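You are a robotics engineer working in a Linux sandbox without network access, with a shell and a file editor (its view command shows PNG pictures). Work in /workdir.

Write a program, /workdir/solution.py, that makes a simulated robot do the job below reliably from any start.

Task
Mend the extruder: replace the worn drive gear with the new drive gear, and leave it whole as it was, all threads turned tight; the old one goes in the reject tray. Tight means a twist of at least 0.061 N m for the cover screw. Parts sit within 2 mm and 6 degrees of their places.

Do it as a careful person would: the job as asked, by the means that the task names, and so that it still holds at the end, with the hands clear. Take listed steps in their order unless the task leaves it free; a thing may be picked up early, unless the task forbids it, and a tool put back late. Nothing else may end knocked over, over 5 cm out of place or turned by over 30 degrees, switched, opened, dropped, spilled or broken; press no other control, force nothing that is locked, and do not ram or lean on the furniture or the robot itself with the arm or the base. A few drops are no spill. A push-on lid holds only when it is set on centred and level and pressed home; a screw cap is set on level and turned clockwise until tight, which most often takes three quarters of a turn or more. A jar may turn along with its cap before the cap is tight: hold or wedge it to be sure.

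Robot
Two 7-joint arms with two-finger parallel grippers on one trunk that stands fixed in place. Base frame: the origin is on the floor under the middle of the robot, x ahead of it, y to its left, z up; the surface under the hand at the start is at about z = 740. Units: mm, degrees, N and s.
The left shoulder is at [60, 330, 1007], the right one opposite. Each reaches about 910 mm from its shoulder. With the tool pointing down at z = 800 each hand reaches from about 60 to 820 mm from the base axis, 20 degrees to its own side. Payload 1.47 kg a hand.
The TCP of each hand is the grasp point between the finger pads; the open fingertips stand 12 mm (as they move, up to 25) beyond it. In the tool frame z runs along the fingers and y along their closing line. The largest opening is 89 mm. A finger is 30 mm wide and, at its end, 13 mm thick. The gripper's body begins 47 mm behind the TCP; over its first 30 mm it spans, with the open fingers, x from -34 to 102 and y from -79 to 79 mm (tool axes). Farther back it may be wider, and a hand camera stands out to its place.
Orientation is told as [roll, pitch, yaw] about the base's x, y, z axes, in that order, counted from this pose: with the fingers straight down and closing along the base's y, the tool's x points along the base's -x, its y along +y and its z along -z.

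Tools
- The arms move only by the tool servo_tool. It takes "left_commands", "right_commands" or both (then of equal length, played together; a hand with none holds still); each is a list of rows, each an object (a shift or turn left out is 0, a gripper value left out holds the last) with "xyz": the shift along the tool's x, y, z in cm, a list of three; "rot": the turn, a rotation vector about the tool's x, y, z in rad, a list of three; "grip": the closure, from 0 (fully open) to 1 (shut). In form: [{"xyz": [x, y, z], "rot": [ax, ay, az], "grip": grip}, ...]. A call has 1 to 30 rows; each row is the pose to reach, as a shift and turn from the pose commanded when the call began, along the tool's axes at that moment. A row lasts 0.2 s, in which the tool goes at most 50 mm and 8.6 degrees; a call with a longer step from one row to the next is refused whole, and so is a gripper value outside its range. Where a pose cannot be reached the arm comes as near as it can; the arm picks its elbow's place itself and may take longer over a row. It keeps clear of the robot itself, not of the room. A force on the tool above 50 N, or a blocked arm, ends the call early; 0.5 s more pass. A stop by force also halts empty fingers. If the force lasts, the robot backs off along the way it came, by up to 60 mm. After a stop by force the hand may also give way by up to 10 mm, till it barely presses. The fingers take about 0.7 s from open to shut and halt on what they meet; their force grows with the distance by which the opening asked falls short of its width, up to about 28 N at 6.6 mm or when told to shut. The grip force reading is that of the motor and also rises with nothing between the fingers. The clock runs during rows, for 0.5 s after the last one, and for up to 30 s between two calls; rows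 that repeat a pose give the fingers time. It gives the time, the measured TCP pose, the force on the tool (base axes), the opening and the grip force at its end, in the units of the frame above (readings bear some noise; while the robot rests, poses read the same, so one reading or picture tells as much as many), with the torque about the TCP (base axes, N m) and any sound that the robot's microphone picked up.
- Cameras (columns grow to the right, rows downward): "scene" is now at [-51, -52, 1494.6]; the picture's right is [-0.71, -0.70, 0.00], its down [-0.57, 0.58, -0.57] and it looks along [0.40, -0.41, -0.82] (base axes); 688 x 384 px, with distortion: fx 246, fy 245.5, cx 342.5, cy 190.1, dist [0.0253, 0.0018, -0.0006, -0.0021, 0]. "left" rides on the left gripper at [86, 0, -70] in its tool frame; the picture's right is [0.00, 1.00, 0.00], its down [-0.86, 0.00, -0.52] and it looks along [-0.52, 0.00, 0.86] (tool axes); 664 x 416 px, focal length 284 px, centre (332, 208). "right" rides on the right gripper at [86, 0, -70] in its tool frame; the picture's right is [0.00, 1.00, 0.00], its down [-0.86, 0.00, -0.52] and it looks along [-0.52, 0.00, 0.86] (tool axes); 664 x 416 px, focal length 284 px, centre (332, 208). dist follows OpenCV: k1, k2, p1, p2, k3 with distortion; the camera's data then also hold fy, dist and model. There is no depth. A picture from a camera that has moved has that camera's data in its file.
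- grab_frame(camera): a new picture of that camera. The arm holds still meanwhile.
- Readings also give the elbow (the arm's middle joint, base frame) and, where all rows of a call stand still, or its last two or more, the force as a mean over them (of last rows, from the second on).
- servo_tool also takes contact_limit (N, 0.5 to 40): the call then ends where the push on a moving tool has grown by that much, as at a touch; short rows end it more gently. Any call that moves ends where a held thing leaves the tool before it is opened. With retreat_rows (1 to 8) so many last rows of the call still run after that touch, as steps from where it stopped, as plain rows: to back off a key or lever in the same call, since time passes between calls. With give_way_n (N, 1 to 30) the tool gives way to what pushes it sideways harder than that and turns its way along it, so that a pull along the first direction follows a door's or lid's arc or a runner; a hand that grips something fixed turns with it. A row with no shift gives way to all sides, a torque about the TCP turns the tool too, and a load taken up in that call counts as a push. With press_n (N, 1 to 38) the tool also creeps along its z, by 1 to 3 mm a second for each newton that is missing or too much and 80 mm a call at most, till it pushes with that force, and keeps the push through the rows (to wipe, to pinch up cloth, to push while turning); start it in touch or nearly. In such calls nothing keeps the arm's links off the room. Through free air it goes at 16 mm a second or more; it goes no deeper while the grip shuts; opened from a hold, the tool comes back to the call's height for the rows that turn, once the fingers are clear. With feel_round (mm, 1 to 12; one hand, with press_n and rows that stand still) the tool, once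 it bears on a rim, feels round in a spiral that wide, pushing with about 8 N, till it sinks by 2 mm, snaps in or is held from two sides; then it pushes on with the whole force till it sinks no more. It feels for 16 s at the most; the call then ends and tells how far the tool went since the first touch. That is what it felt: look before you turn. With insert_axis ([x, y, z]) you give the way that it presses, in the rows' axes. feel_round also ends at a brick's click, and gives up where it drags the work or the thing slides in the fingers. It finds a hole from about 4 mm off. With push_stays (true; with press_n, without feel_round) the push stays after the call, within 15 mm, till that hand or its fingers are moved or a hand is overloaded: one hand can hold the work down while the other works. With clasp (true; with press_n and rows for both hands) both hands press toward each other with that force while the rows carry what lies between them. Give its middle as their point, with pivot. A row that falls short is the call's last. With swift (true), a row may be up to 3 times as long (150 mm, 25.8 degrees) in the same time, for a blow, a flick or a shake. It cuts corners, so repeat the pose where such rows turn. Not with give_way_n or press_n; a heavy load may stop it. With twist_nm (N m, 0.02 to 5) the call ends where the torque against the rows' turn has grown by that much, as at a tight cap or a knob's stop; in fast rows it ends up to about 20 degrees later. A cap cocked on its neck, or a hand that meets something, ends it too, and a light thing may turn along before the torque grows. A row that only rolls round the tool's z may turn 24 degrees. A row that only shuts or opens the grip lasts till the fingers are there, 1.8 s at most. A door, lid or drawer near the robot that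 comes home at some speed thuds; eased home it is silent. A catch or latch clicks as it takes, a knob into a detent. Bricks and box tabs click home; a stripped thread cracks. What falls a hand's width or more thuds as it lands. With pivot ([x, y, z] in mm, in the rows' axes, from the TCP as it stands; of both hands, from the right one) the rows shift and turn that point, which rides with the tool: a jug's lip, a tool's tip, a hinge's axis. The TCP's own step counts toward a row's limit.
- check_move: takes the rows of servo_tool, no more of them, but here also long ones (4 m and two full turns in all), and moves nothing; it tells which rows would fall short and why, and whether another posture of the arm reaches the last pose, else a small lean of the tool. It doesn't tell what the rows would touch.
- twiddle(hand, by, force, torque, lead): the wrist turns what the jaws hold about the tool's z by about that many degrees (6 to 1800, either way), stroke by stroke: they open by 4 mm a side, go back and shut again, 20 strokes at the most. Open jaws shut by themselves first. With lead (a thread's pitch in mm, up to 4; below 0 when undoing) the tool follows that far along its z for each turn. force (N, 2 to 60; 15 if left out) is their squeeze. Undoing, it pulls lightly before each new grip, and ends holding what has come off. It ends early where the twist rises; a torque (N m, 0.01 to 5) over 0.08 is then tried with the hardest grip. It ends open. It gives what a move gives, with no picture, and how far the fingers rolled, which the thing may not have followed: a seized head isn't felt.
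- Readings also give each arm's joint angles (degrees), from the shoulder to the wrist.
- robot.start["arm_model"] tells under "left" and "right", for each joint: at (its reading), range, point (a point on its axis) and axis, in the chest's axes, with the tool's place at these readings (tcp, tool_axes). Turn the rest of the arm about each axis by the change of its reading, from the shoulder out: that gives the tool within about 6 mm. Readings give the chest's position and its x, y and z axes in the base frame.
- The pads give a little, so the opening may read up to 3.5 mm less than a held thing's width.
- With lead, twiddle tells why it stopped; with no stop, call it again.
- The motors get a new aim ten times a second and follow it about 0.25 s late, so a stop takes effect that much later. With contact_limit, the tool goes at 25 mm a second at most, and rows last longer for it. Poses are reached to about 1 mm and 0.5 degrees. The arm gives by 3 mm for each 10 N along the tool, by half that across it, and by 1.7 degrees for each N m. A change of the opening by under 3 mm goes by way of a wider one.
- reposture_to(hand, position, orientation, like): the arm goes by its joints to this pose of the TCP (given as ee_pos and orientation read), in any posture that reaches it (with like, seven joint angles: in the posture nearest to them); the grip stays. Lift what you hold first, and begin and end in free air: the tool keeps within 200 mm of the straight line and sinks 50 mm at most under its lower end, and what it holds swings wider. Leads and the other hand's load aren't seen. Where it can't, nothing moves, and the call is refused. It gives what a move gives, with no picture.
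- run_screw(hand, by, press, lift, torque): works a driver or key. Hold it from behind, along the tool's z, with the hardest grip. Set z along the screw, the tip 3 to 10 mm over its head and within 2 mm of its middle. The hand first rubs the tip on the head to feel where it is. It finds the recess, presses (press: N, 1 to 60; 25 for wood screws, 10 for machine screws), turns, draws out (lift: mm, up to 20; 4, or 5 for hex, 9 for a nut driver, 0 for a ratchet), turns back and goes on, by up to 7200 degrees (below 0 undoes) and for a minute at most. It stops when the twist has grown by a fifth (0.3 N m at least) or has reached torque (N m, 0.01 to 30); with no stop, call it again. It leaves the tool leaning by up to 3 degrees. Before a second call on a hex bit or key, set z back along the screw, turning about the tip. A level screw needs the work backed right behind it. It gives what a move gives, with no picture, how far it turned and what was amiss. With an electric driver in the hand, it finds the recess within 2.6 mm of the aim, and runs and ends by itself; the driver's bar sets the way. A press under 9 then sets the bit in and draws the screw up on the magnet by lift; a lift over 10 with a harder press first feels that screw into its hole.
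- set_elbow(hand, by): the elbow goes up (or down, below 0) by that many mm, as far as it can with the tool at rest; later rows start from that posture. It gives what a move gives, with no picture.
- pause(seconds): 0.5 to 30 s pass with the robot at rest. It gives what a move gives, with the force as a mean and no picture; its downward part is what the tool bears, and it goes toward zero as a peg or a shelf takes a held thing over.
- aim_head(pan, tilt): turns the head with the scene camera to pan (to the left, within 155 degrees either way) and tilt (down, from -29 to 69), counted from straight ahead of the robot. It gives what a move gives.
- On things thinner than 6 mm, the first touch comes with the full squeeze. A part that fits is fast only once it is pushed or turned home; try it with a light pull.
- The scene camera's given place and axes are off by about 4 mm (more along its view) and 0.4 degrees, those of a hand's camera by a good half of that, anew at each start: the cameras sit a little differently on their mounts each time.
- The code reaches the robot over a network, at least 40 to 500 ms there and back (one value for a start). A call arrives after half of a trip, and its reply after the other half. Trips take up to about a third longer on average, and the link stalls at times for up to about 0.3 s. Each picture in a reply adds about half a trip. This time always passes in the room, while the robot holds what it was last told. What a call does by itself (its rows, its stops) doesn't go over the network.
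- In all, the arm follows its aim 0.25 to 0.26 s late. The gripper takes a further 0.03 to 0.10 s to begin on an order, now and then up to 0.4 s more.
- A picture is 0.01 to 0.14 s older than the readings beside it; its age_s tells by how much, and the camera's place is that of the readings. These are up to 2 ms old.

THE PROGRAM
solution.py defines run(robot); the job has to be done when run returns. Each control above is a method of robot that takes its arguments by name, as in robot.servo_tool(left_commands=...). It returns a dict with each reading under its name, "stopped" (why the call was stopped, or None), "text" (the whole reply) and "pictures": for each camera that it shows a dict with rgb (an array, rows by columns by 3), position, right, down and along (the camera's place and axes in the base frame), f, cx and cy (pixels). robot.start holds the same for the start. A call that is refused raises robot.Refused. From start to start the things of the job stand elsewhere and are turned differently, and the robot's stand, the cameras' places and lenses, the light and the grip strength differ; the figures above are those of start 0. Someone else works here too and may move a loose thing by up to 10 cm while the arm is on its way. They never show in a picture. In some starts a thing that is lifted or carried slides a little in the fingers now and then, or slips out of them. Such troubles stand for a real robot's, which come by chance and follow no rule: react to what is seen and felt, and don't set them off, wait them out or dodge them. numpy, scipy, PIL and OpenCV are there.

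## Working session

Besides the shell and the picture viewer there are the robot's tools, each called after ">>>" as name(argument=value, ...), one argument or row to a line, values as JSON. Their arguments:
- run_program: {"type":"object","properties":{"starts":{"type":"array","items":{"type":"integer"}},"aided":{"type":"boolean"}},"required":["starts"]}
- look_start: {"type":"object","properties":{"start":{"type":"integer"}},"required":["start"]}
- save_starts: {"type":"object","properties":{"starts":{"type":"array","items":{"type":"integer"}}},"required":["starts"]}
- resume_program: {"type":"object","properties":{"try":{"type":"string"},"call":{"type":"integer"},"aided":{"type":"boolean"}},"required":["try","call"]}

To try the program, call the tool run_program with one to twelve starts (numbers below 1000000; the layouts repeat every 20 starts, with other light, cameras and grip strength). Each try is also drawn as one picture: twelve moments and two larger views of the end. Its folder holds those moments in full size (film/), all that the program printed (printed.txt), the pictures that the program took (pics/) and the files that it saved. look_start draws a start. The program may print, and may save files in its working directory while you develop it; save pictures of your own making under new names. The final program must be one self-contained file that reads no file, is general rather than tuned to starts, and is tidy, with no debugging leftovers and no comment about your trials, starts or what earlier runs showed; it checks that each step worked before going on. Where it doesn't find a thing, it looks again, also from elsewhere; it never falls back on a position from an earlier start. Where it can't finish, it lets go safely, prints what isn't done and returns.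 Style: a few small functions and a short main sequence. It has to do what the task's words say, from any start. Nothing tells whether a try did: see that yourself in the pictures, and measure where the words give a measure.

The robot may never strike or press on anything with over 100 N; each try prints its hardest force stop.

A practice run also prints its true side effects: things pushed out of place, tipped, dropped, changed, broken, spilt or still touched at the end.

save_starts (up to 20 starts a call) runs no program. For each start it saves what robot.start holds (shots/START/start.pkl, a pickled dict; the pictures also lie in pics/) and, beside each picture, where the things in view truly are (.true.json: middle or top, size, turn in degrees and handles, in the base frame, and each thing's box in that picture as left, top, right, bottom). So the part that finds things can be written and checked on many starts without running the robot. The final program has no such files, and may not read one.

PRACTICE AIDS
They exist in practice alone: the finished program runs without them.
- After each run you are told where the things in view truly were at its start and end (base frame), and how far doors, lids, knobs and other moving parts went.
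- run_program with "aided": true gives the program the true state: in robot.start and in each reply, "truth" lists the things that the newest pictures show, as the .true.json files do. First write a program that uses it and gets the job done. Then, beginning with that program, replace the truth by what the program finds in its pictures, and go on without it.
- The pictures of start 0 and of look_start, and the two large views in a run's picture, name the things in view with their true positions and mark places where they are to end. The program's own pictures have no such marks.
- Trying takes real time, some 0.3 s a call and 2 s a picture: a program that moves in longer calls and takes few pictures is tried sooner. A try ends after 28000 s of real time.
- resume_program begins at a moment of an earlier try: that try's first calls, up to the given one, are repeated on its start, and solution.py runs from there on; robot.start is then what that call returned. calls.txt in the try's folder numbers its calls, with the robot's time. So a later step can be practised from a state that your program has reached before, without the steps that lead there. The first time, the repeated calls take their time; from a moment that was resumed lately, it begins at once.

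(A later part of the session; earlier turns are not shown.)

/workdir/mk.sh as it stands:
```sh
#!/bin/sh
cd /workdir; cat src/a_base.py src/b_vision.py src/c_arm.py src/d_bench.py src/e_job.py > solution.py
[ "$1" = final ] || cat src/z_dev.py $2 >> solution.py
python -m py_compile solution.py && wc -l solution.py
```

```bash
cd /workdir && cat src/b_vision.py
```

```text
# ------------------------------------------------------------------ seeing

def tip_reach(opening):
    """How far the fingertips stand beyond the TCP."""
    return np.interp(opening, [0, 8, 18, 27, 40, 53, 71, 89], [24.3, 24.9, 25.3, 25.1, 24.2, 22.2, 18.6, 12.3])


def finger_boxes(opening):
    half, tip = opening / 2, tip_reach(opening)
    one = [(-9, 9, half, half + 7, tip - 20, tip), (-15, 15, half, half + 13, tip - 60, tip - 18),
           (-18, 18, half + 3, half + 26, tip - 75, tip - 45)]
    return np.array(one + [(x0, x1, -y1, -y0, z0, z1) for x0, x1, y0, y1, z0, z1 in one])


CAMERA = np.array([[0, -0.8557, -0.5175, 85.7], [1, 0, 0, 0], [0, -0.5175, 0.8557, -70], [0, 0, 0, 1]])


def board_grid(spacing, inset):
    ticks = [np.arange(inset - half, half - inset, spacing) for half in BOARD_HALF]
    return np.stack(np.meshgrid(*ticks, 0), -1).reshape(-1, 3)


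class View:
    """A hand camera's picture, its pixels sorted by colour; the board serves as the colour standard."""

    def __init__(self, picture, mount, opening, board, inset=15):
        self.image = picture["rgb"].astype(np.float32)
        self.focal, self.centre = picture["f"], np.array([picture["cx"], picture["cy"]])
        self.given = np.eye(4)
        self.given[:3] = np.array([picture[key] for key in ("right", "down", "along", "position")]).T
        self.camera = self.given @ mount
        self.free = np.pad(np.ones(np.array(self.image.shape[:2]) - 6, np.uint8), 3)
        self.colours = self.free
        self.blank(self.given @ inv(CAMERA), finger_boxes(opening))
        self.sort_colours(board, inset)

    def blank(self, place, boxes):
        """Leave out what lies behind these boxes."""
        for box in boxes:
            corners = self.project(carry(place, box_points([box + [-1, 1, -1, 1, -1, 1]], 1000)))
            cv2.fillConvexPoly(self.free, cv2.convexHull(corners.round().astype(np.int32)), 0)
        self.colours = self.colours * self.free

    def project(self, points, camera=None):
        local = carry(inv(self.camera if camera is None else camera), points)
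        return self.centre + self.focal * local[..., :2] / np.maximum(local[..., 2:], 1)

    def sample(self, layer, points):
        pixels = np.clip(self.project(points) + 0.5, 0, np.array(layer.shape[1::-1]) - 1).astype(int)
        return layer[pixels[..., 1], pixels[..., 0]]

    def sort_colours(self, board, inset):
        red, green, blue = np.log(cv2.GaussianBlur(self.image, (0, 0), 0.7) + 8).transpose(2, 0, 1)
        tones = np.dstack([red - green, green - blue, (red + green + blue) / 3])
        grid = carry(board, board_grid(4, inset))
        samples = self.sample(tones, grid)[self.sample(self.free, grid) > 0]
        redder, yellower, lighter = (tones - np.median(samples if len(samples) else tones.reshape(-1, 3), 0)).transpose(2, 0, 1)
        rules = {RED: (redder > 0.3) & (yellower < 0.15 * redder),
                 BRASS: (yellower > np.where(lighter > 0.45, -0.03, 0.14)) & (yellower > 1.7 * redder),
                 ORANGE: redder > 0.2,
                 BLUE: (redder < -0.35) & (yellower < -0.35),
                 TAN: (redder + yellower > -0.11) & (lighter < 0.45)}
        self.colours = self.free * np.select(list(rules.values()), list(rules), GREY).astype(np.uint8)
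        self.lighter = lighter

    def patches(self, colour, level, height):
        """Each patch of a colour as the place of a thing that shows it at that height, and its area."""
        _, _, stats, middles = cv2.connectedComponentsWithStats((self.colours == colour).astype(np.uint8))
        for pixels, middle in zip(stats[1:, cv2.CC_STAT_AREA], middles[1:]):
            ray = self.camera[:3, :3] @ np.r_[(middle - self.centre) / self.focal, 1]
            depth = (level + height - self.camera[2, 3]) / ray[2]
            if depth > 0:
                yield frame(*(self.camera[:3, 3] + depth * ray)[:2], level), pixels * (depth / self.focal) ** 2

    def usable(self, model, place):
        eye = carry(inv(place), self.camera[:3, 3])
        return model.visible(model.edges, eye) & (self.sample(self.free, carry(place, model.edges)) > 0)

    def find_edges(self, model, place, reach):
        """Points on the model's edges, where the picture has them, and the edges' normals there."""
        usable = self.usable(model, place)
        points, normals = model.edges[usable], model.normals[usable]
        pixels = self.project(carry(place, points))
        along = self.project(carry(place, points + 0.1 * np.cross(normals, [0, 0, 1]))) - pixels
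        along /= norm(along, axis=1, keepdims=True)
        across = along[:, ::-1] * [-1, 1]
        if not len(points):
            return points, pixels, across
        ticks = np.arange(-reach - 1, reach + 1.01, 0.25)
        rungs = [pixels[:, None] + ticks[:, None] * across[:, None] + k * along[:, None] for k in (-0.8, 0, 0.8)]
        profile = sum(cv2.remap(self.image, rung.astype(np.float32), None, cv2.INTER_CUBIC) for rung in rungs) / 3
        slope, ticks = norm(profile[:, 4:] - profile[:, :-4], axis=2), ticks[3:-3]
        before, here, after = slope[:, :-2], slope[:, 1:-1], slope[:, 2:]
        strength = ((here > before) & (here >= after)) * here * np.exp(-0.5 * (ticks / reach) ** 2)
        offsets = ticks + 0.125 * (before - after) / np.minimum(before - 2 * here + after, -1e-6)
        offset, found = offsets[np.arange(len(points)), strength.argmax(1)], strength.max(1) > 5
        return points[found], (pixels + offset[:, None] * across)[found], across[found]


def likeness(views, model, place, shifts=np.zeros((1, 3))):
    """How well the colours bear out the thing at this place, at most 1; one figure for each shift of it."""
    right, seen, expected = 0, 0, 0
    for view in views:
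        visible = model.visible(model.spots, carry(inv(place), view.camera[:3, 3]))
        wanted = model.colours[visible]
        groups = (wanted[:, None] == np.unique(model.colours)).astype(np.float32)
        found = view.sample(view.colours, carry(place, model.spots[visible]) + shifts[:, None])
        right, seen = right + (found == wanted) @ groups, seen + (found != UNSEEN) @ groups
        expected = expected + groups.sum(0) / len(views)
    return np.prod((right + 0.1) / np.maximum(seen + 0.1, 0.35 * expected), axis=1) ** (1 / len(expected))


def search(views, model, around, reach, step, turn):
    """The best match on a level grid of places round a given one, and its likeness."""
    ticks = np.arange(-(reach // step), reach // step + 1) * step
    shifts = np.stack(np.meshgrid(ticks, ticks, 0), -1).reshape(-1, 3)
    turn_step = np.degrees(step / model.parts[0].box[1:4:2].max()) * 1.3
    count = int(min(turn, model.turn / 2) / turn_step + 0.5)
    places = [around @ frame(yaw=k * turn_step) for k in range(-count, count + 1)]
    scores = np.array([likeness(views, model, place, shifts) for place in places])
    turns, moves = np.nonzero(scores >= scores.max() - 1e-6)
    return frame(*shifts[moves].mean(0)) @ places[turns[len(turns) // 2]], scores.max()


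def hunt(views, model, board, margin=15):
    """The best match of the thing anywhere on the board, and its likeness."""
    colour, height, least, most = model.mark
    seeds = [place for view in views for place, area in view.patches(colour, board[2, 3], height)
             if least < area < most and np.all(np.abs(carry(inv(board), place[:3, 3])[:2]) < BOARD_HALF + margin)]
    seeds = [seed for k, seed in enumerate(seeds) if all(apart(seed, other) > model.spacing for other in seeds[:k])]
    matches = [search(views, model, seed, 4 * model.spacing, model.spacing, 180) for seed in seeds]
    matches = [search(views, model, place, model.spacing, model.spacing / 4, 12) for place, _ in matches]
    return max(matches, key=lambda match: match[1], default=(None, 0.0))


def fit(views, model, guesses, slack, mount_slack=np.zeros(6)):
    """Lay the model's edges on those in the pictures, within the slack of each shift and turn.

    Takes a guess of the place for each picture. Returns the place, the correction of the camera's
    mount, and the share of the edges that the worst picture bears out.
    """
    slack, cameras = np.r_[slack, mount_slack], [view.camera for view in views]
    loose, change, first = np.diag(slack)[slack > 0], np.zeros(np.count_nonzero(slack)), guesses[0]

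    def solution(change):
        return first @ nudge((change @ loose)[:6]), nudge((change @ loose)[6:])

    def misfits(change):
        place, mount = solution(change)
        return [((view.project(carry(place, points), camera @ mount) - pixels) * across).sum(1)
                for view, camera, (points, pixels, across) in zip(views, cameras, edges)]

    for reach in (3, 3, 2, 2, 1.5):
        edges = [view.find_edges(model, guess, reach) for view, guess in zip(views, guesses)]
        for tolerance in (4 * reach, reach, reach / 4, reach / 4):
            misfit = np.concatenate(misfits(change))
            slopes = np.array([np.concatenate(misfits(change + 0.01 * unit)) - misfit for unit in np.eye(len(change))]) / 0.01
            weighted = slopes / (1 + (misfit / tolerance) ** 2)
            change -= np.linalg.solve(weighted @ slopes.T + np.eye(len(change)), weighted @ misfit + change)
        place, mount = solution(change)
        guesses = [camera @ inv(camera @ mount) @ place for camera in cameras]
    return place, mount, min(np.sum(np.abs(part) < 0.8) / max(view.usable(model, guess).sum(), 15)
                             for view, guess, part in zip(views, guesses, misfits(change)))


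LEVEL_SLACK = (3, 3, 0, 0, 0, 3)


def pinpoint(view, model, around, reach=12, slack=LEVEL_SLACK):
    """The exact place of a thing that is about at a given one, and its likeness."""
    place, _ = search([view], model, around, reach, min(3, model.spacing / 3), 6)
    place, _, _ = fit([view], model, [place], slack)
    return place, likeness([view], model, place)[0]
```

```bash
cd /workdir && cat src/c_arm.py src/d_bench.py
```

```text
# ------------------------------------------------------------------ the arms

HOVER = 1085.0
HAND_BODY = [(-36, 36, -62, 62, -150, -47), (36, 104, -28, 28, -110, -47), (-48, 48, -48, 48, -260, -150)]


def hand_points(opening):
    half, tip = opening / 2, tip_reach(opening)
    fingers = [(-15, 15, -half - 13, half + 13, tip - 45, tip), (-18, 18, -half - 35, half + 35, -77, tip - 45)]
    return np.vstack([box_points(fingers, 10), box_points(HAND_BODY, 24)])


class Arm:
    """One arm with its newest readings, in the frame of its camera's data."""

    def __init__(self, robot, side, rest):
        self.robot, self.side, self.rest = robot, side, rest
        self.model = {key: np.array(value, float) for key, value in robot.start["arm_model"][side].items()}
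        self.chest = frame(*robot.start["chest position"])
        self.shoulder = carry(self.chest, self.model["point"][0])
        self.mount, self.calibrated, self.offsets = np.eye(4), False, [np.zeros(3)]
        self.note(robot.start)

    def note(self, reply):
        self.reply, self.opening = reply, reply[self.side + "_width"]
        self.joints = np.array(reply[self.side + "_joint angles"], float)
        self.pose = frame(*(reply[self.side + "_ee_pos"] + np.mean(self.offsets[-6:], axis=0)))
        self.pose[:3, :3] = Rotation.from_euler("xyz", reply[self.side + "_orientation"], degrees=True).as_matrix() * [-1, 1, -1]
        self.aim = self.pose
        return reply["stopped"]

    def picture(self):
        picture = self.robot.grab_frame(camera=self.side)["pictures"][self.side]
        self.offsets.append(picture["position"] - self.pose[:3, :3] @ CAMERA[:3, 3] - self.reply[self.side + "_ee_pos"])
        slack = inv(self.pose) @ self.aim
        self.note(self.reply)
        self.aim = self.pose @ slack
        return picture

    def servo(self, rows, **options):
        return self.note(self.robot.servo_tool(**{self.side + "_commands": rows}, **options))

    def glide(self, goal, step, **options):
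        """Go along a straight line. Returns why the arm was stopped, or None."""
        path = line(self.aim, goal, step)
        while path:
            part, path = path[:22], path[22:]
            shifts = [inv(self.aim) @ pose for pose in part + part[-1:] * (0 if path else 2)]
            stopped = self.servo([{"xyz": (shift[:3, 3] / 10).tolist(), "rot": np.radians(rotation_of(shift)).tolist()}
                                  for shift in shifts], **options)
            if stopped or apart(self.pose, part[-1]) > 6:
                return stopped or "it fell short"
            self.aim = between(part[-1], self.pose, 0.35)
        return None

    def move(self, goal, step=40.0):
        stopped = self.glide(goal, step)
        if stopped:
            raise Snag(f"the {self.side} arm was stopped: {stopped}")

    def settle(self, goal):
        for _ in range(4):
            self.move(goal, step=10)
            if apart(self.pose, goal) < 0.7:
                break

    def feel(self, goal, force=3.0, step=2.0):
        """Go slowly towards the goal, until something is met. Returns how far above the goal that was."""
        return self.pose[2, 3] - goal[2, 3] if self.glide(goal, step, contact_limit=force) else 0.0

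    def press(self, force, **options):
        return self.servo([{}] * 6, press_n=force, insert_axis=(-self.pose[2, :3]).tolist(), **options)

    def open(self, opening):
        if abs(opening - self.opening) > 1 or opening == 0:
            slack = inv(self.pose) @ self.aim
            self.servo([{"grip": float(1 - opening / 89)}])
            self.aim = self.pose @ slack

    def shut(self):
        self.open(0)

    def twiddle(self, **options):
        return self.note(self.robot.twiddle(hand=self.side, force=15, **options))

    def azimuth(self, place):
        return bearing(place[:3, 3] - self.shoulder)

    def hover(self, pose):
        """The pose, drawn up and towards the shoulder to where the arm may swing freely."""
        out = (carry(pose, [0, 0, -247]) - self.shoulder)[:2]
        return at_height(frame(*(out * min(0, 500 / norm(out) - 1))) @ pose, HOVER)

    def rise(self, height):
        if self.pose[2, 3] < height - 3:
            self.move(at_height(self.aim, height))

    def swing(self, pose, joints):
        """Go to a pose by way of the hovering height, taking on the given posture there."""
        if self.pose[2, 3] < HOVER - 30:
            self.move(self.hover(self.aim))
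        above = self.hover(pose)
        angles = Rotation.from_matrix(above[:3, :3] * [-1, 1, -1]).as_euler("xyz", degrees=True)
        self.note(self.robot.reposture_to(hand=self.side, position=above[:3, 3].tolist(),
                                          orientation=angles.tolist(), like=joints.tolist()))
        if apart(self.pose, above) > 15:
            raise Snag(f"the {self.side} arm was stopped: {self.reply['stopped']}")
        if apart(above, pose) > 1:
            self.move(pose)

    def links(self, joints):
        """The tool's frame, and the axis of each joint and a point on it."""
        turn, shift, axes, points = np.eye(3), self.chest[:3, 3], [], []
        for point, axis, angle in zip(self.model["point"], self.model["axis"], np.radians(joints - self.model["at"])):
            axes.append(turn @ axis)
            points.append(turn @ point + shift)
            turn = turn @ cv2.Rodrigues(axis * angle)[0]
            shift = points[-1] - turn @ point
        tool = frame(*(turn @ self.model["tcp"] + shift))
        tool[:3, :3] = turn @ self.model["tool_axes"].T
        return tool, np.array(axes), np.array(points)

    def bones(self, joints):
        """Points along the forearm and the hand."""
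        tool, _, points = self.links(joints)
        return np.vstack([np.linspace(points[3], points[4], 4), np.linspace(points[6], tool[:3, 3], 3)])

    def rehearse(self, joints, route):
        """Follow a route in thought, with the least motion of the joints.

        Yields the joint angles and how easy the posture is (1 easy, below 0 impossible).
        """
        for start, goal in zip([self.links(joints)[0]] + route, route):
            for pose in line(start, goal) + [goal]:
                tool, axes, points = self.links(joints)
                rates = np.vstack([np.cross(axes, tool[:3, 3] - points).T / 300, axes.T])
                error = np.r_[(pose - tool)[:3, 3] / 300, np.radians(rotation_of(pose @ inv(tool)))]
                joints = joints + np.degrees(rates.T @ np.linalg.solve(rates @ rates.T + 1e-4 * np.eye(6), error))
                room = min((joints - self.model["range"][:, 0]).min(), (self.model["range"][:, 1] - joints).min())
                agility = np.sqrt(abs(np.linalg.eigvalsh(rates @ rates.T)[0]))
                yield joints, min((room - 4) / 16, (agility - 0.1) / 0.1, (points[3, 2] - 1080) / 50)

    def postures(self, pose):
        """Joint angles for the hovering pose over a pose, with the elbow swung more and more to a side."""
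        azimuth = self.azimuth(pose)
        mirror, roll = self.model["axis"][0, 2], wrap(azimuth - bearing(pose[:, 1]) - 90)
        for swivel in (0, 25, -25, 50, -50):
            for turn in [roll] + [roll - 360 * np.sign(roll)] * int(abs(roll) > 150):
                upright = np.array([mirror * azimuth - swivel, 5, swivel, 95, 0, 90, mirror * turn])
                yield list(self.rehearse(upright, [self.hover(pose)]))[-1][0]


# ------------------------------------------------------------------ the workbench

OVER = 160.0
LOOKOUTS = [("left", 380, 230), ("right", 380, -170), ("right", 430, 20), ("right", 300, -260), ("left", 300, 300)]


class Bench:
    """The two arms, and what is known of the things in front of them."""

    def __init__(self, robot):
        self.arms = {"right": Arm(robot, "right", hand(330, -480, HOVER, -30)),
                     "left": Arm(robot, "left", hand(330, 320, HOVER, -10))}
        self.arm = self.arms["right"]
        self.board = frame(470, 0, 748)
        self.models = {"extruder": CLOSED, "tray": TRAY, "new gear": NEW_GEAR, "driver": DRIVER, "post": POST}
        self.places, self.views = {}, []

    @property
    def level(self):
        return self.board[2, 3]

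    def over(self, pose):
        return at_height(pose, self.level + OVER)

    def other(self, arm):
        return next(other for other in self.arms.values() if other is not arm)

    def look(self):
        self.views.append(View(self.arm.picture(), self.arm.mount, self.arm.opening, self.board))
        return self.views[-1]

    # -------------------------------------------------------------- planning

    def clearance(self, pose, points, ignore=()):
        points = carry(pose, points)
        things = [(LEAFLET, self.board)] + [(self.models[name], place) for name, place in self.places.items()
                                            if name not in ignore and apart(place, pose) < 330]
        return min(model.distance(carry(inv(place), points)) for model, place in things)

    def haul(self, start, goal, points, heights, ignore=()):
        """The lowest clear way from one pose to another, at heights out of the given ones; None if there is none."""
        poses = [start] + line(start, goal, 25)
        lowest = [next((z for z in heights if self.clearance(at_height(pose, z), points, ignore) > 11), None) for pose in poses]
        if None in lowest:
            return None
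        route = []
        for z, legs in itertools.groupby(range(len(poses) - 1), lambda k: max(lowest[k:k + 2])):
            legs = list(legs)
            route += [at_height(poses[legs[0]], z), at_height(poses[legs[-1] + 1], z)]
        return route

    def ease(self, arm, joints, route, partner, enough):
        """How well a posture suits a route, at most 1; it keeps off the other arm and the left wall."""
        wall = max(385, self.board[1, 3] + BOARD_HALF[1] + 65)

        def room(joints, wall):
            bones = arm.bones(joints)
            return min((wall - bones[:, 1].max()) / 10, (norm(bones[:, None] - partner, axis=2).min() - 170) / 40)

        way_in = np.linspace(arm.joints, joints, 7)[1:]
        ease = min(1, *[room(step, max(wall, arm.bones(arm.joints)[:, 1].max() + 6)) for step in way_in])
        for step, posture in arm.rehearse(joints, route):
            ease = min(ease, posture, room(step, wall))
            if ease <= enough:
                break
        return ease

    def easiest(self, choices, resting=True):
        """The easiest out of (arm, plan, route) choices, the earlier preferred, with the posture to begin in."""
        best, most = None, 0.0
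        for arm, plan, route in choices:
            other = self.other(arm)
            partner = other.bones(next(other.postures(other.rest)) if resting else other.joints)
            for joints in arm.postures(route[0]):
                ease = self.ease(arm, joints, route, partner, most + 0.05)
                if ease > most + 0.05:
                    best, most = (arm, plan, route, joints), ease
                if most > 0.9:
                    return best
        if best is None:
            raise Snag("no arm has a clear way there")
        return best

    def visit(self, arm, poses):
        """Send one arm to the easiest of these poses."""
        arm.rise(self.level + OVER)
        _, pose, _, joints = self.easiest(((arm, pose, [pose]) for pose in poses), resting=False)
        arm.swing(pose, joints)
        self.arm = arm

    def stow(self, arm):
        if apart(arm.pose, arm.rest) > 15:
            self.visit(arm, [arm.rest])

    def begin(self, plans, route_of):
        """Pick an arm and a plan, and bring the open hand to the start of the plan's route."""
        arms = [self.arm, self.other(self.arm)]
        routes = ((arm, plan, route_of(arm, plan)) for arm in arms for plan in plans)
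        arm, plan, route, joints = self.easiest(choice for choice in routes if choice[2])
        self.stow(self.other(arm))
        arm.rise(self.level + OVER)
        arm.open(89)
        if not arm.calibrated:
            self.calibrate(arm)
            return self.begin(plans, route_of)
        arm.swing(route[0], joints)
        self.arm = arm
        return arm, plan

    # -------------------------------------------------------------- finding things

    def lookouts(self):
        """Pictures of the board from one lookout after the other."""
        for side, x, y in LOOKOUTS:
            arm = self.arms[side]
            if self.views:
                self.stow(self.other(arm))
            self.visit(arm, [hand(x, y, HOVER, heading, 31) for heading in (0, -20, 20)])
            arm.open(89)
            yield arm.picture(), arm.mount, arm.opening

    def survey(self):
        """Find the board and all that is on it."""
        pictures = []
        for picture in self.lookouts():
            pictures.append(picture)
            if len(pictures) < 2:
                continue
            views = [View(*picture, self.board, inset=70) for picture in pictures]
            board, _ = search(views, BOARD, self.board, 270, 30, 15)
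            board, score = search(views, BOARD, board, 30, 6, 4)
            if score > 0.75:
                self.board, self.views = board, [View(*picture, board) for picture in pictures]
                if all([self.spot(self.views, name) for name in self.models]):
                    return
        missing = [name for name in ("extruder", "tray", "new gear") if name not in self.places]
        if missing:
            raise Snag(f"the {missing[0]} is not to be seen")

    def spot(self, views, name):
        """Look for a thing all over the board. Returns whether it is there."""
        place, score = hunt(views, self.models[name], self.board)
        if score > 0.6:
            self.places[name] = place
        return score > 0.6

    def track(self, name, view=None):
        """Measure a thing anew from where the hand is. Returns how far it was from where it was expected."""
        view, model, before = view or self.look(), self.models[name], self.places[name]
        place, score = pinpoint(view, model, before)
        if score < 0.72 and self.spot([view], name):
            place, score = pinpoint(view, model, self.places[name])
        if score < 0.72:
            raise Snag(f"the {name} is not where it was")
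        self.places[name] = place if model.turn else frame(*place[:3, 3])
        return apart(before, place) + model.parts[0].box[1] * np.radians(norm(rotation_of(inv(before) @ place))) * bool(model.turn)

    def calibrate(self, arm):
        """Learn how the camera sits on the hand, from the extruder as seen from four sides."""
        model, views, guesses = self.models["extruder"], [], []
        arm.open(89)
        for side, lean in ((0, 0), (-90, 40), (90, 40), (155, 0)):
            middle = self.places["extruder"][:3, 3]
            azimuth = arm.azimuth(self.places["extruder"])
            self.visit(arm, [self.over(frame(*middle, azimuth) @ hand(-back, 0, 0, heading, lean * share))
                             for share in (1, 0.7, 0.3) for back in (0, 60) for heading in (side, side * 0.75)])
            view = self.look()
            if self.track("extruder", view) > 15 and views:
                raise Snag("the extruder has been moved")
            views.append(view)
            guesses.append(fit([view], model, [self.places["extruder"]], (3, 3, 3, 0, 0, 3))[0])
        place, mount, support = fit(views, model, guesses, (3, 3, 3, 1, 1, 3), (3, 3, 3, 0.3, 0.3, 0.3))
        if support < 0.4:
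            raise Snag("the pictures of the extruder disagree")
        arm.mount, arm.calibrated = arm.mount @ mount, True
        self.board = at_height(self.board, place[2, 3])
        self.places = {name: at_height(other, self.level) for name, other in self.places.items()} | {"extruder": place}
```

```bash
cd /workdir && cat src/e_job.py src/z_dev.py
```

```text
# ------------------------------------------------------------------ handling things

class Load:
    """A thing to be carried, the grips that suit it, and the box that it takes up."""

    def __init__(self, name, model, grips, width, opening, box):
        self.name, self.model, self.grips, self.width, self.opening = name, model, grips, width, opening
        self.box = np.array(box, float)

    def points(self, grip):
        return np.vstack([hand_points(self.opening), carry(inv(grip), box_points([self.box], 10))])


def gear_grip(heading, lean):
    """A leaning grip whose fingertips dip their corners into the gap between the lever and the block."""
    sin, cos = np.sin(np.radians(lean)), np.cos(np.radians(lean))
    depth = 24.3 * sin * cos
    behind = (18.3 if heading > 0 else 13) - 3.5 - depth * sin / cos
    return frame(yaw=heading) @ hand(15 * cos - 25.2 * sin - behind, 0, 16 - depth + 25.2 * cos + 15 * sin, 0, lean)


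GEAR_GRIPS = [gear_grip(90, 45), gear_grip(-90, 30), gear_grip(90, 38), gear_grip(-90, 22)]
COVER_LOAD = Load("cover", COVER, [hand(0, 6, 25.5, 90), hand(0, 6, 25.5, -90)], 42, 56, (-21, 21, -26, 29, -7, 14))
WORN_LOAD = Load("worn gear", WORN_GEAR, GEAR_GRIPS, 16, 27, (-8, 8, -8, 8, 0, 15))
NEW_LOAD = Load("new gear", NEW_GEAR, GEAR_GRIPS, 16, 27, (-8, 8, -8, 8, 0, 15))
ON_SHAFT, ON_BLOCK = frame(z=56), frame(z=72)
CARRY_HEIGHTS = np.array([34, 62, 104, 142])


def close_in(bench, name, offset, opening):
    """Bring the hand from over a thing to just above a pose on it. Returns False if the thing has moved."""
    arm = bench.arm
    if bench.track(name) > 15:
        return False
    arm.move(bench.over(bench.places[name] @ offset))
    arm.open(opening)
    place = bench.places[name]
    arm.move(raised(place @ offset, 24))
    if bench.track(name) > 3:
        return False
    bench.places[name] = place
    return True


def reach(bench, name, plans, route_of, opening):
    """Bring a hand to just above a thing, following it if it is moved. Each plan begins with a pose on the thing."""
    for _ in range(4):
        arm, plan = bench.begin(plans, route_of)
        if close_in(bench, name, plan[0], opening):
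            return arm, plan
    raise Snag(f"the {name} does not keep still")


def standoff(arm, pose):
    """A pose beside the given one, from which the camera sees past the load."""
    return min((frame(*(frame(yaw=bearing(pose[:, 0]))[:2, :2] @ shift)) @ pose for shift in ([-55, 0], [0, 62], [0, -62])),
               key=lambda beside: abs(norm(carry(beside, [0, 0, -247])[:2] - arm.shoulder[:2]) - 420))


def fetch(bench, load, source, seats, target, berths):
    """Grip a load at one of its seats on the source, in a way that suits one of its berths on the target."""
    def route_of(arm, plan):
        offset, grip, berth = plan
        start, points = bench.places[source] @ offset, load.points(grip)
        goal = bench.places.get(target, np.eye(4)) @ berth @ grip
        if min(bench.clearance(raised(pose, z), points, [load.name, host])
               for pose, host in ((start, source), (goal, target)) for z in (0, 20)) < 5:
            return None
        stops = [start, standoff(arm, goal), goal] if target else [start, goal]
        ways = [bench.haul(a, b, points, bench.level + CARRY_HEIGHTS + grip[2, 3], [load.name]) for a, b in zip(stops, stops[1:])]
        return all(ways) and [bench.over(start), start] + sum(ways, []) + [goal]

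    plans = [(seat @ grip, grip, berth) for seat in seats for berth in berths for grip in load.grips]
    arm, (offset, grip, berth) = reach(bench, source, plans, route_of, load.opening)
    pose = bench.places[source] @ offset
    arm.settle(raised(pose, 16))
    if arm.feel(pose, force=4, step=3) > 1.5:
        raise Snag(f"the fingers have met something over the {load.name}")
    arm.shut()
    if abs(arm.opening - load.width) > 2.5:
        raise Snag(f"the fingers have missed the {load.name}")
    bench.places.pop(load.name, None)
    arm.move(raised(arm.aim, 22), step=5)
    return arm, grip, berth


def tote(bench, load, grip, goal, floor=0):
    """Carry a load to over a place, as low as the things on the way allow."""
    arm = bench.arm
    heights = bench.level + CARRY_HEIGHTS[CARRY_HEIGHTS >= floor] + grip[2, 3]
    way = bench.haul(arm.aim, goal @ grip, load.points(grip), heights)
    if not way:
        raise Snag(f"there is no clear way for the {load.name}")
    for pose in way:
        arm.move(pose, step=25)
    if abs(arm.opening - load.width) > 2.5:
        raise Snag(f"the {load.name} has slipped out of the fingers")


def look_past(bench, load, grip):
    """A picture with the load left out, and the grip as that picture shows it."""
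    view = bench.look()
    held = bench.arm.pose @ inv(grip)
    fits = [fit([view], load.model, [held @ frame(0, y, 0)], (0.5, 2, 1, 2, 0.3, 0.3)) for y in (0, -2, 2, -4, 4)]
    place, _, support = max(fits, key=lambda result: result[2])
    view.blank(place, [load.box])
    return view, inv(place) @ bench.arm.pose


def set_down(bench, load, pose):
    arm = bench.arm
    arm.move(raised(pose, 16), step=20)
    arm.feel(raised(pose, -6), force=3, step=2.5)
    arm.open(load.opening)
    arm.move(raised(arm.aim, 30), step=15)


def line_up(bench, load, grip, seat, gap):
    """Hold a load just above its seat on the extruder. Returns the hand's pose for the seat."""
    arm = bench.arm
    for _ in range(4):
        tote(bench, load, grip, standoff(arm, bench.places["extruder"] @ seat @ grip) @ inv(grip), floor=100)
        view, grip = look_past(bench, load, grip)
        if bench.track("extruder", view) > 15:
            continue
        place = bench.places["extruder"]
        tote(bench, load, grip, place @ seat, floor=100)
        arm.move(raised(place @ seat @ grip, gap), step=15)
        view, grip = look_past(bench, load, grip)
        if bench.track("extruder", view) < 2:
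            bench.places["extruder"] = place
            arm.settle(raised(place @ seat @ grip, gap - 2))
            return place @ seat @ grip
    raise Snag("the extruder does not keep still")


def seat_load(arm, pose):
    """Lower a held part over its pins, feeling for them if it lands on top. Returns how far it is from home."""
    arm.feel(raised(pose, -1), force=3, step=1.5)
    if arm.pose[2, 3] - pose[2, 3] > 2.5:
        arm.press(6)
    if arm.pose[2, 3] - pose[2, 3] > 2.5:
        arm.press(10, feel_round=3)
    return arm.pose[2, 3] - pose[2, 3]


def withdraw(bench):
    """Lift the empty hand off the work and open it wide."""
    bench.arm.rise(bench.level + OVER)
    bench.arm.open(89)


def bare_spots(bench, near):
    """Some places on the board that the newest pictures show to be bare, the handiest first."""
    spots = [frame(*point, bearing(near[:, 0])) for point in carry(bench.board, board_grid(30, 65))]
    spots.sort(key=lambda spot: apart(spot, near) + 0.5 * norm(spot[:2, 3] - [420, 0]))
    found = []
    for spot in spots:
        shown = (view.sample(view.colours, carry(spot, BARE.spots)) for view in reversed(bench.views))
        colours = next((colours for colours in shown if np.all(colours != UNSEEN)), [UNSEEN])
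        if np.mean(colours == TAN) > 0.998 and bench.clearance(spot, BARE.edges) > 25:
            found += [spot] * all(apart(spot, other) > 50 for other in found)
    return found[:6]


# ------------------------------------------------------------------ the steps

def straddle_screw(bench):
    """Set the open fingertips on the cover, either side of the screw's head."""
    def route_of(arm, plan):
        pose = bench.places["extruder"] @ plan[0]
        if abs(wrap(bearing(pose[:, 0]) - arm.azimuth(pose))) < 50:
            return [bench.over(pose), pose] + [pose @ frame(yaw=roll) for roll in (150, 0, -150)]

    plans = [(hand(0, 21, 81 + tip_reach(18), heading),) for heading in (90, 0, 180, -90)]
    arm, (offset,) = reach(bench, "extruder", plans, route_of, 18)
    pose = bench.places["extruder"] @ offset
    arm.settle(raised(pose, 13))
    if not 1 < arm.feel(raised(pose, -3.5), force=2.5, step=1.5) < 6:
        raise Snag("the fingertips have not found the cover")
    return arm


def undo_screw(bench):
    arm = straddle_screw(bench)
    arm.move(raised(arm.aim, 0.5))
    for _ in range(6):
        stopped = arm.twiddle(by=-1800, lead=-0.8)
        if stopped:
            break
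    if "come off" not in (stopped or ""):
        raise Snag(f"the screw has not come loose: {stopped}")
    arm.feel(raised(arm.aim, -8), force=2, step=1)
    arm.open(18)
    withdraw(bench)


def lift_cover(bench):
    arm, grip, spot = fetch(bench, COVER_LOAD, "extruder", [ON_BLOCK], None, bare_spots(bench, bench.places["extruder"]))
    bench.models.update({"extruder": OPENED, "cover": COVER})
    tote(bench, COVER_LOAD, grip, spot)
    set_down(bench, COVER_LOAD, spot @ grip)
    bench.places["cover"] = spot
    withdraw(bench)
    bench.track("cover")


def scrap_worn_gear(bench):
    berths = [frame(z=4, yaw=yaw + bearing((inv(bench.places["tray"]) @ bench.places["extruder"])[:, 0]))
              for yaw in (0, -40, 40, -80, 80, -120, 120)]
    arm, grip, berth = fetch(bench, WORN_LOAD, "extruder", [ON_SHAFT], "tray", berths)
    for _ in range(4):
        tote(bench, WORN_LOAD, grip, bench.places["tray"] @ berth, floor=0)
        view, _ = look_past(bench, WORN_LOAD, grip)
        if bench.track("tray", view) < 8:
            break
    set_down(bench, WORN_LOAD, bench.places["tray"] @ berth @ grip)
    withdraw(bench)
    bench.look()


def mount_new_gear(bench):
    yaw = bearing(bench.places["extruder"][:, 0])
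    seats = [frame(yaw=yaw + turn) for turn in (0, -40, 40, -80, 80, -120, 120)]
    bench.places["new gear"] = frame(*bench.places["new gear"][:3, 3])
    arm, grip, _ = fetch(bench, NEW_LOAD, "new gear", seats, "extruder", [ON_SHAFT])
    _, grip = look_past(bench, NEW_LOAD, grip)
    pose = line_up(bench, NEW_LOAD, grip, ON_SHAFT, 20)
    if seat_load(arm, pose) > 9:
        raise Snag("the new gear has not found the shaft")
    arm.open(27)
    arm.move(raised(arm.aim, 30), step=10)
    withdraw(bench)


def press_gear_home(bench):
    def route_of(arm, plan):
        pose = bench.places["extruder"] @ plan[0]
        return [bench.over(pose), pose]

    corner = frame(15, 0, -tip_reach(0))
    plans = [(hand(0, 0, 71, heading, lean) @ corner,) for heading, lean in ((90, 30), (0, 30), (180, 30), (-90, 30))]
    arm, (offset,) = reach(bench, "extruder", plans, route_of, 0)
    pose = bench.places["extruder"] @ offset
    arm.feel(raised(pose, -3), force=3, step=2)
    arm.press(12)
    arm.move(raised(pose, 5))
    if arm.feel(raised(pose, -3), force=2.5, step=1) > 4:
        raise Snag("the new gear is not home")
    withdraw(bench)


def refit_cover(bench):
    arm, grip, _ = fetch(bench, COVER_LOAD, "cover", [frame()], "extruder", [ON_BLOCK])
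    _, grip = look_past(bench, COVER_LOAD, grip)
    pose = line_up(bench, COVER_LOAD, grip, ON_BLOCK, 17)
    if seat_load(arm, pose) > 2.5:
        raise Snag("the cover has not found its pins")
    arm.open(COVER_LOAD.opening)
    bench.models["extruder"] = CLOSED
    withdraw(bench)


def tighten_screw(bench):
    arm = straddle_screw(bench)
    arm.move(raised(arm.aim, 5.3))
    for _ in range(6):
        stopped = arm.twiddle(by=1800, lead=0.8, torque=0.1)
        if stopped:
            break
    if "rose to the torque" not in (stopped or ""):
        raise Snag(f"the screw has not come tight: {stopped}")
    withdraw(bench)
    bench.track("extruder")


STEPS = [Bench.survey, undo_screw, lift_cover, scrap_worn_gear, mount_new_gear, press_gear_home, refit_cover, tighten_screw]


def run(robot):
    bench = Bench(robot)
    try:
        for step in STEPS:
            step(bench)
    except Snag as snag:
        print(f"Not done: {step.__name__}: {snag}")
    withdraw(bench)


# ---- development logging
import pickle, time, traceback, sys
np.set_printoptions(suppress=True, linewidth=250, precision=1)
_LOG = open("log.txt", "w", buffering=1)
_S = dict(truth={}, t=0, n=0, bench=None, t0=time.time())
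def _d(P): return np.r_[P[:3, 3], bearing(P[:, 0])]
def _f(v):
    if isinstance(v, np.ndarray) and v.shape == (4, 4):
        if v[2, 2] < 0: return str(np.r_[v[:3, 3], bearing(v[:, 1]) + 90, np.degrees(np.arctan2(v[2, 0], -v[2, 2]))])
        return str(np.r_[_d(v), np.degrees(v[2, 1]), np.degrees(-v[2, 0])])
    if isinstance(v, (float, np.floating)): return f"{v:.2f}"
    if isinstance(v, (tuple, list)): return "(" + " ".join(map(_f, v)) + ")" if len(v) < 5 else "[..]"
    if isinstance(v, (str, int, bool, np.bool_, type(None))): return str(v)[:150]
    return getattr(v, "name", getattr(v, "side", ""))
def log(*a): print(f"{_S['t']:.0f}s #{_S['n']}", *[_f(v) if not isinstance(v, str) else v for v in a], file=_LOG)
_NAMES = {"extruder": "extruder", "tray": "reject tray", "new gear": "new drive gear", "cover": "extruder cover", "worn gear": "worn drive gear", "driver": "hex screwdriver"}
def _truth(name):
    t = _S["truth"].get(_NAMES.get(name, name))
    return f"T{t['centre']}{t['yaw']}/{t['tilt']}" if t else ""
class _Spy:
    def __init__(self, robot): self.r, self.start, self.Refused = robot, robot.start, robot.Refused; self.take(robot.start)
    def take(self, r):
        for t in r.get("truth") or []: _S["truth"][t["name"]] = t
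        _S["t"] = r.get("t", _S["t"])
    def __getattr__(self, name):
        def call(**k):
            r = getattr(self.r, name)(**k); self.take(r); _S["n"] += 1
            side = k.get("hand") or ("left" if "left_commands" in k else "right")
            if name == "twiddle" or r.get("stopped") or r.get("heard") or "press_n" in k:
                log("   >", name, str({a: b for a, b in k.items() if a in ("by", "press_n", "feel_round", "contact_limit")}), side, str(r[side + "_ee_pos"]), "F", str(r[side + "_contact_force"]), "w", r[side + "_width"],
                    "rolled", str(r.get("fingers rolled")), "heard", str(r.get("heard")), "el", str(round(r[side + "_elbow"][1])), (r["stopped"] or "").replace("the force on the tool changed by as much as was asked", "touch")[:110])
            return r
        return call
def _trace(owner, name, after=None):
    inner = getattr(owner, name) if owner else globals()[name]
    def outer(*a, **k):
        t = time.time(); r = inner(*a, **k)
        log(name, *[v for v in a if isinstance(v, (str, Load))], "->", r, *(after(r, *a) if after else ()), f"({time.time() - t:.1f})")
        return r
    outer.__name__ = name
    setattr(owner, name, outer) if owner else globals().__setitem__(name, outer)
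_pic = Arm.picture
def _picture(arm):
    p = _pic(arm); b = _S["bench"]; f = sys._getframe(1); names = []
    while f and len(names) < 8:
        if f.f_code.co_name not in ("outer", "look", "run", "_run", "<module>", "<listcomp>"): names.append(f.f_code.co_name)
        f = f.f_back
    q = dict(p); q["rgb"] = cv2.imencode(".png", p["rgb"])[1]
    pickle.dump(dict(pic=q, side=arm.side, pose=arm.pose, opening=arm.opening, mount=arm.mount, board=b.board, places=dict(b.places), truth=dict(_S["truth"]), stack=names), open(f"{_S['n']:03d}_{names[0]}.pkl", "wb"))
    return p
Arm.picture = _picture
_init = Bench.__init__
def _binit(self, robot): _init(self, robot); _S["bench"] = self
Bench.__init__ = _binit
_trace(Bench, "track", lambda r, b, name, *a: (b.places[name], _truth(name)))
_trace(Bench, "spot", lambda r, b, v, name, *a: (b.places.get(name), _truth(name)))
_trace(Bench, "calibrate", lambda r, b, arm: (arm.side, str(np.r_[arm.mount[:3, 3], rotation_of(arm.mount)].round(2).tolist()), b.places["extruder"], _truth("extruder")))
_trace(Arm, "swing", lambda r, arm, pose, q: (arm.side, pose, str(q.round()), str(arm.joints.round())))
_trace(Arm, "feel", lambda r, arm, goal, *a: (goal, arm.pose))
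for _n in ("look_past", "seat_load", "line_up"): _trace(None, _n)
_sn = Snag.__init__
def _snag(self, *a): log("SNAG", *a); _sn(self, *a)
Snag.__init__ = _snag
for _i, _s in enumerate(STEPS):
    def _mk(s):
        def w(b): log("=====", s.__name__); return s(b)
        w.__name__, w.__doc__ = s.__name__, s.__doc__; return w
    STEPS[_i] = _mk(_s)
_run = run
def run(robot):
    try: _run(_Spy(robot))
    except Exception: log(traceback.format_exc()); print("CRASH", traceback.format_exc()[-300:])
    log("END real", time.time() - _S["t0"])
```

```bash
cd /workdir && ./mk.sh dev && ls runs | tail -5 && df -h /workdir | tail -1
```

```text
1071 solution.py
021_start8
021_start9
022_start2
023_start0
024_start2
/dev/vda        252G  1.9G   80G   3% /
```

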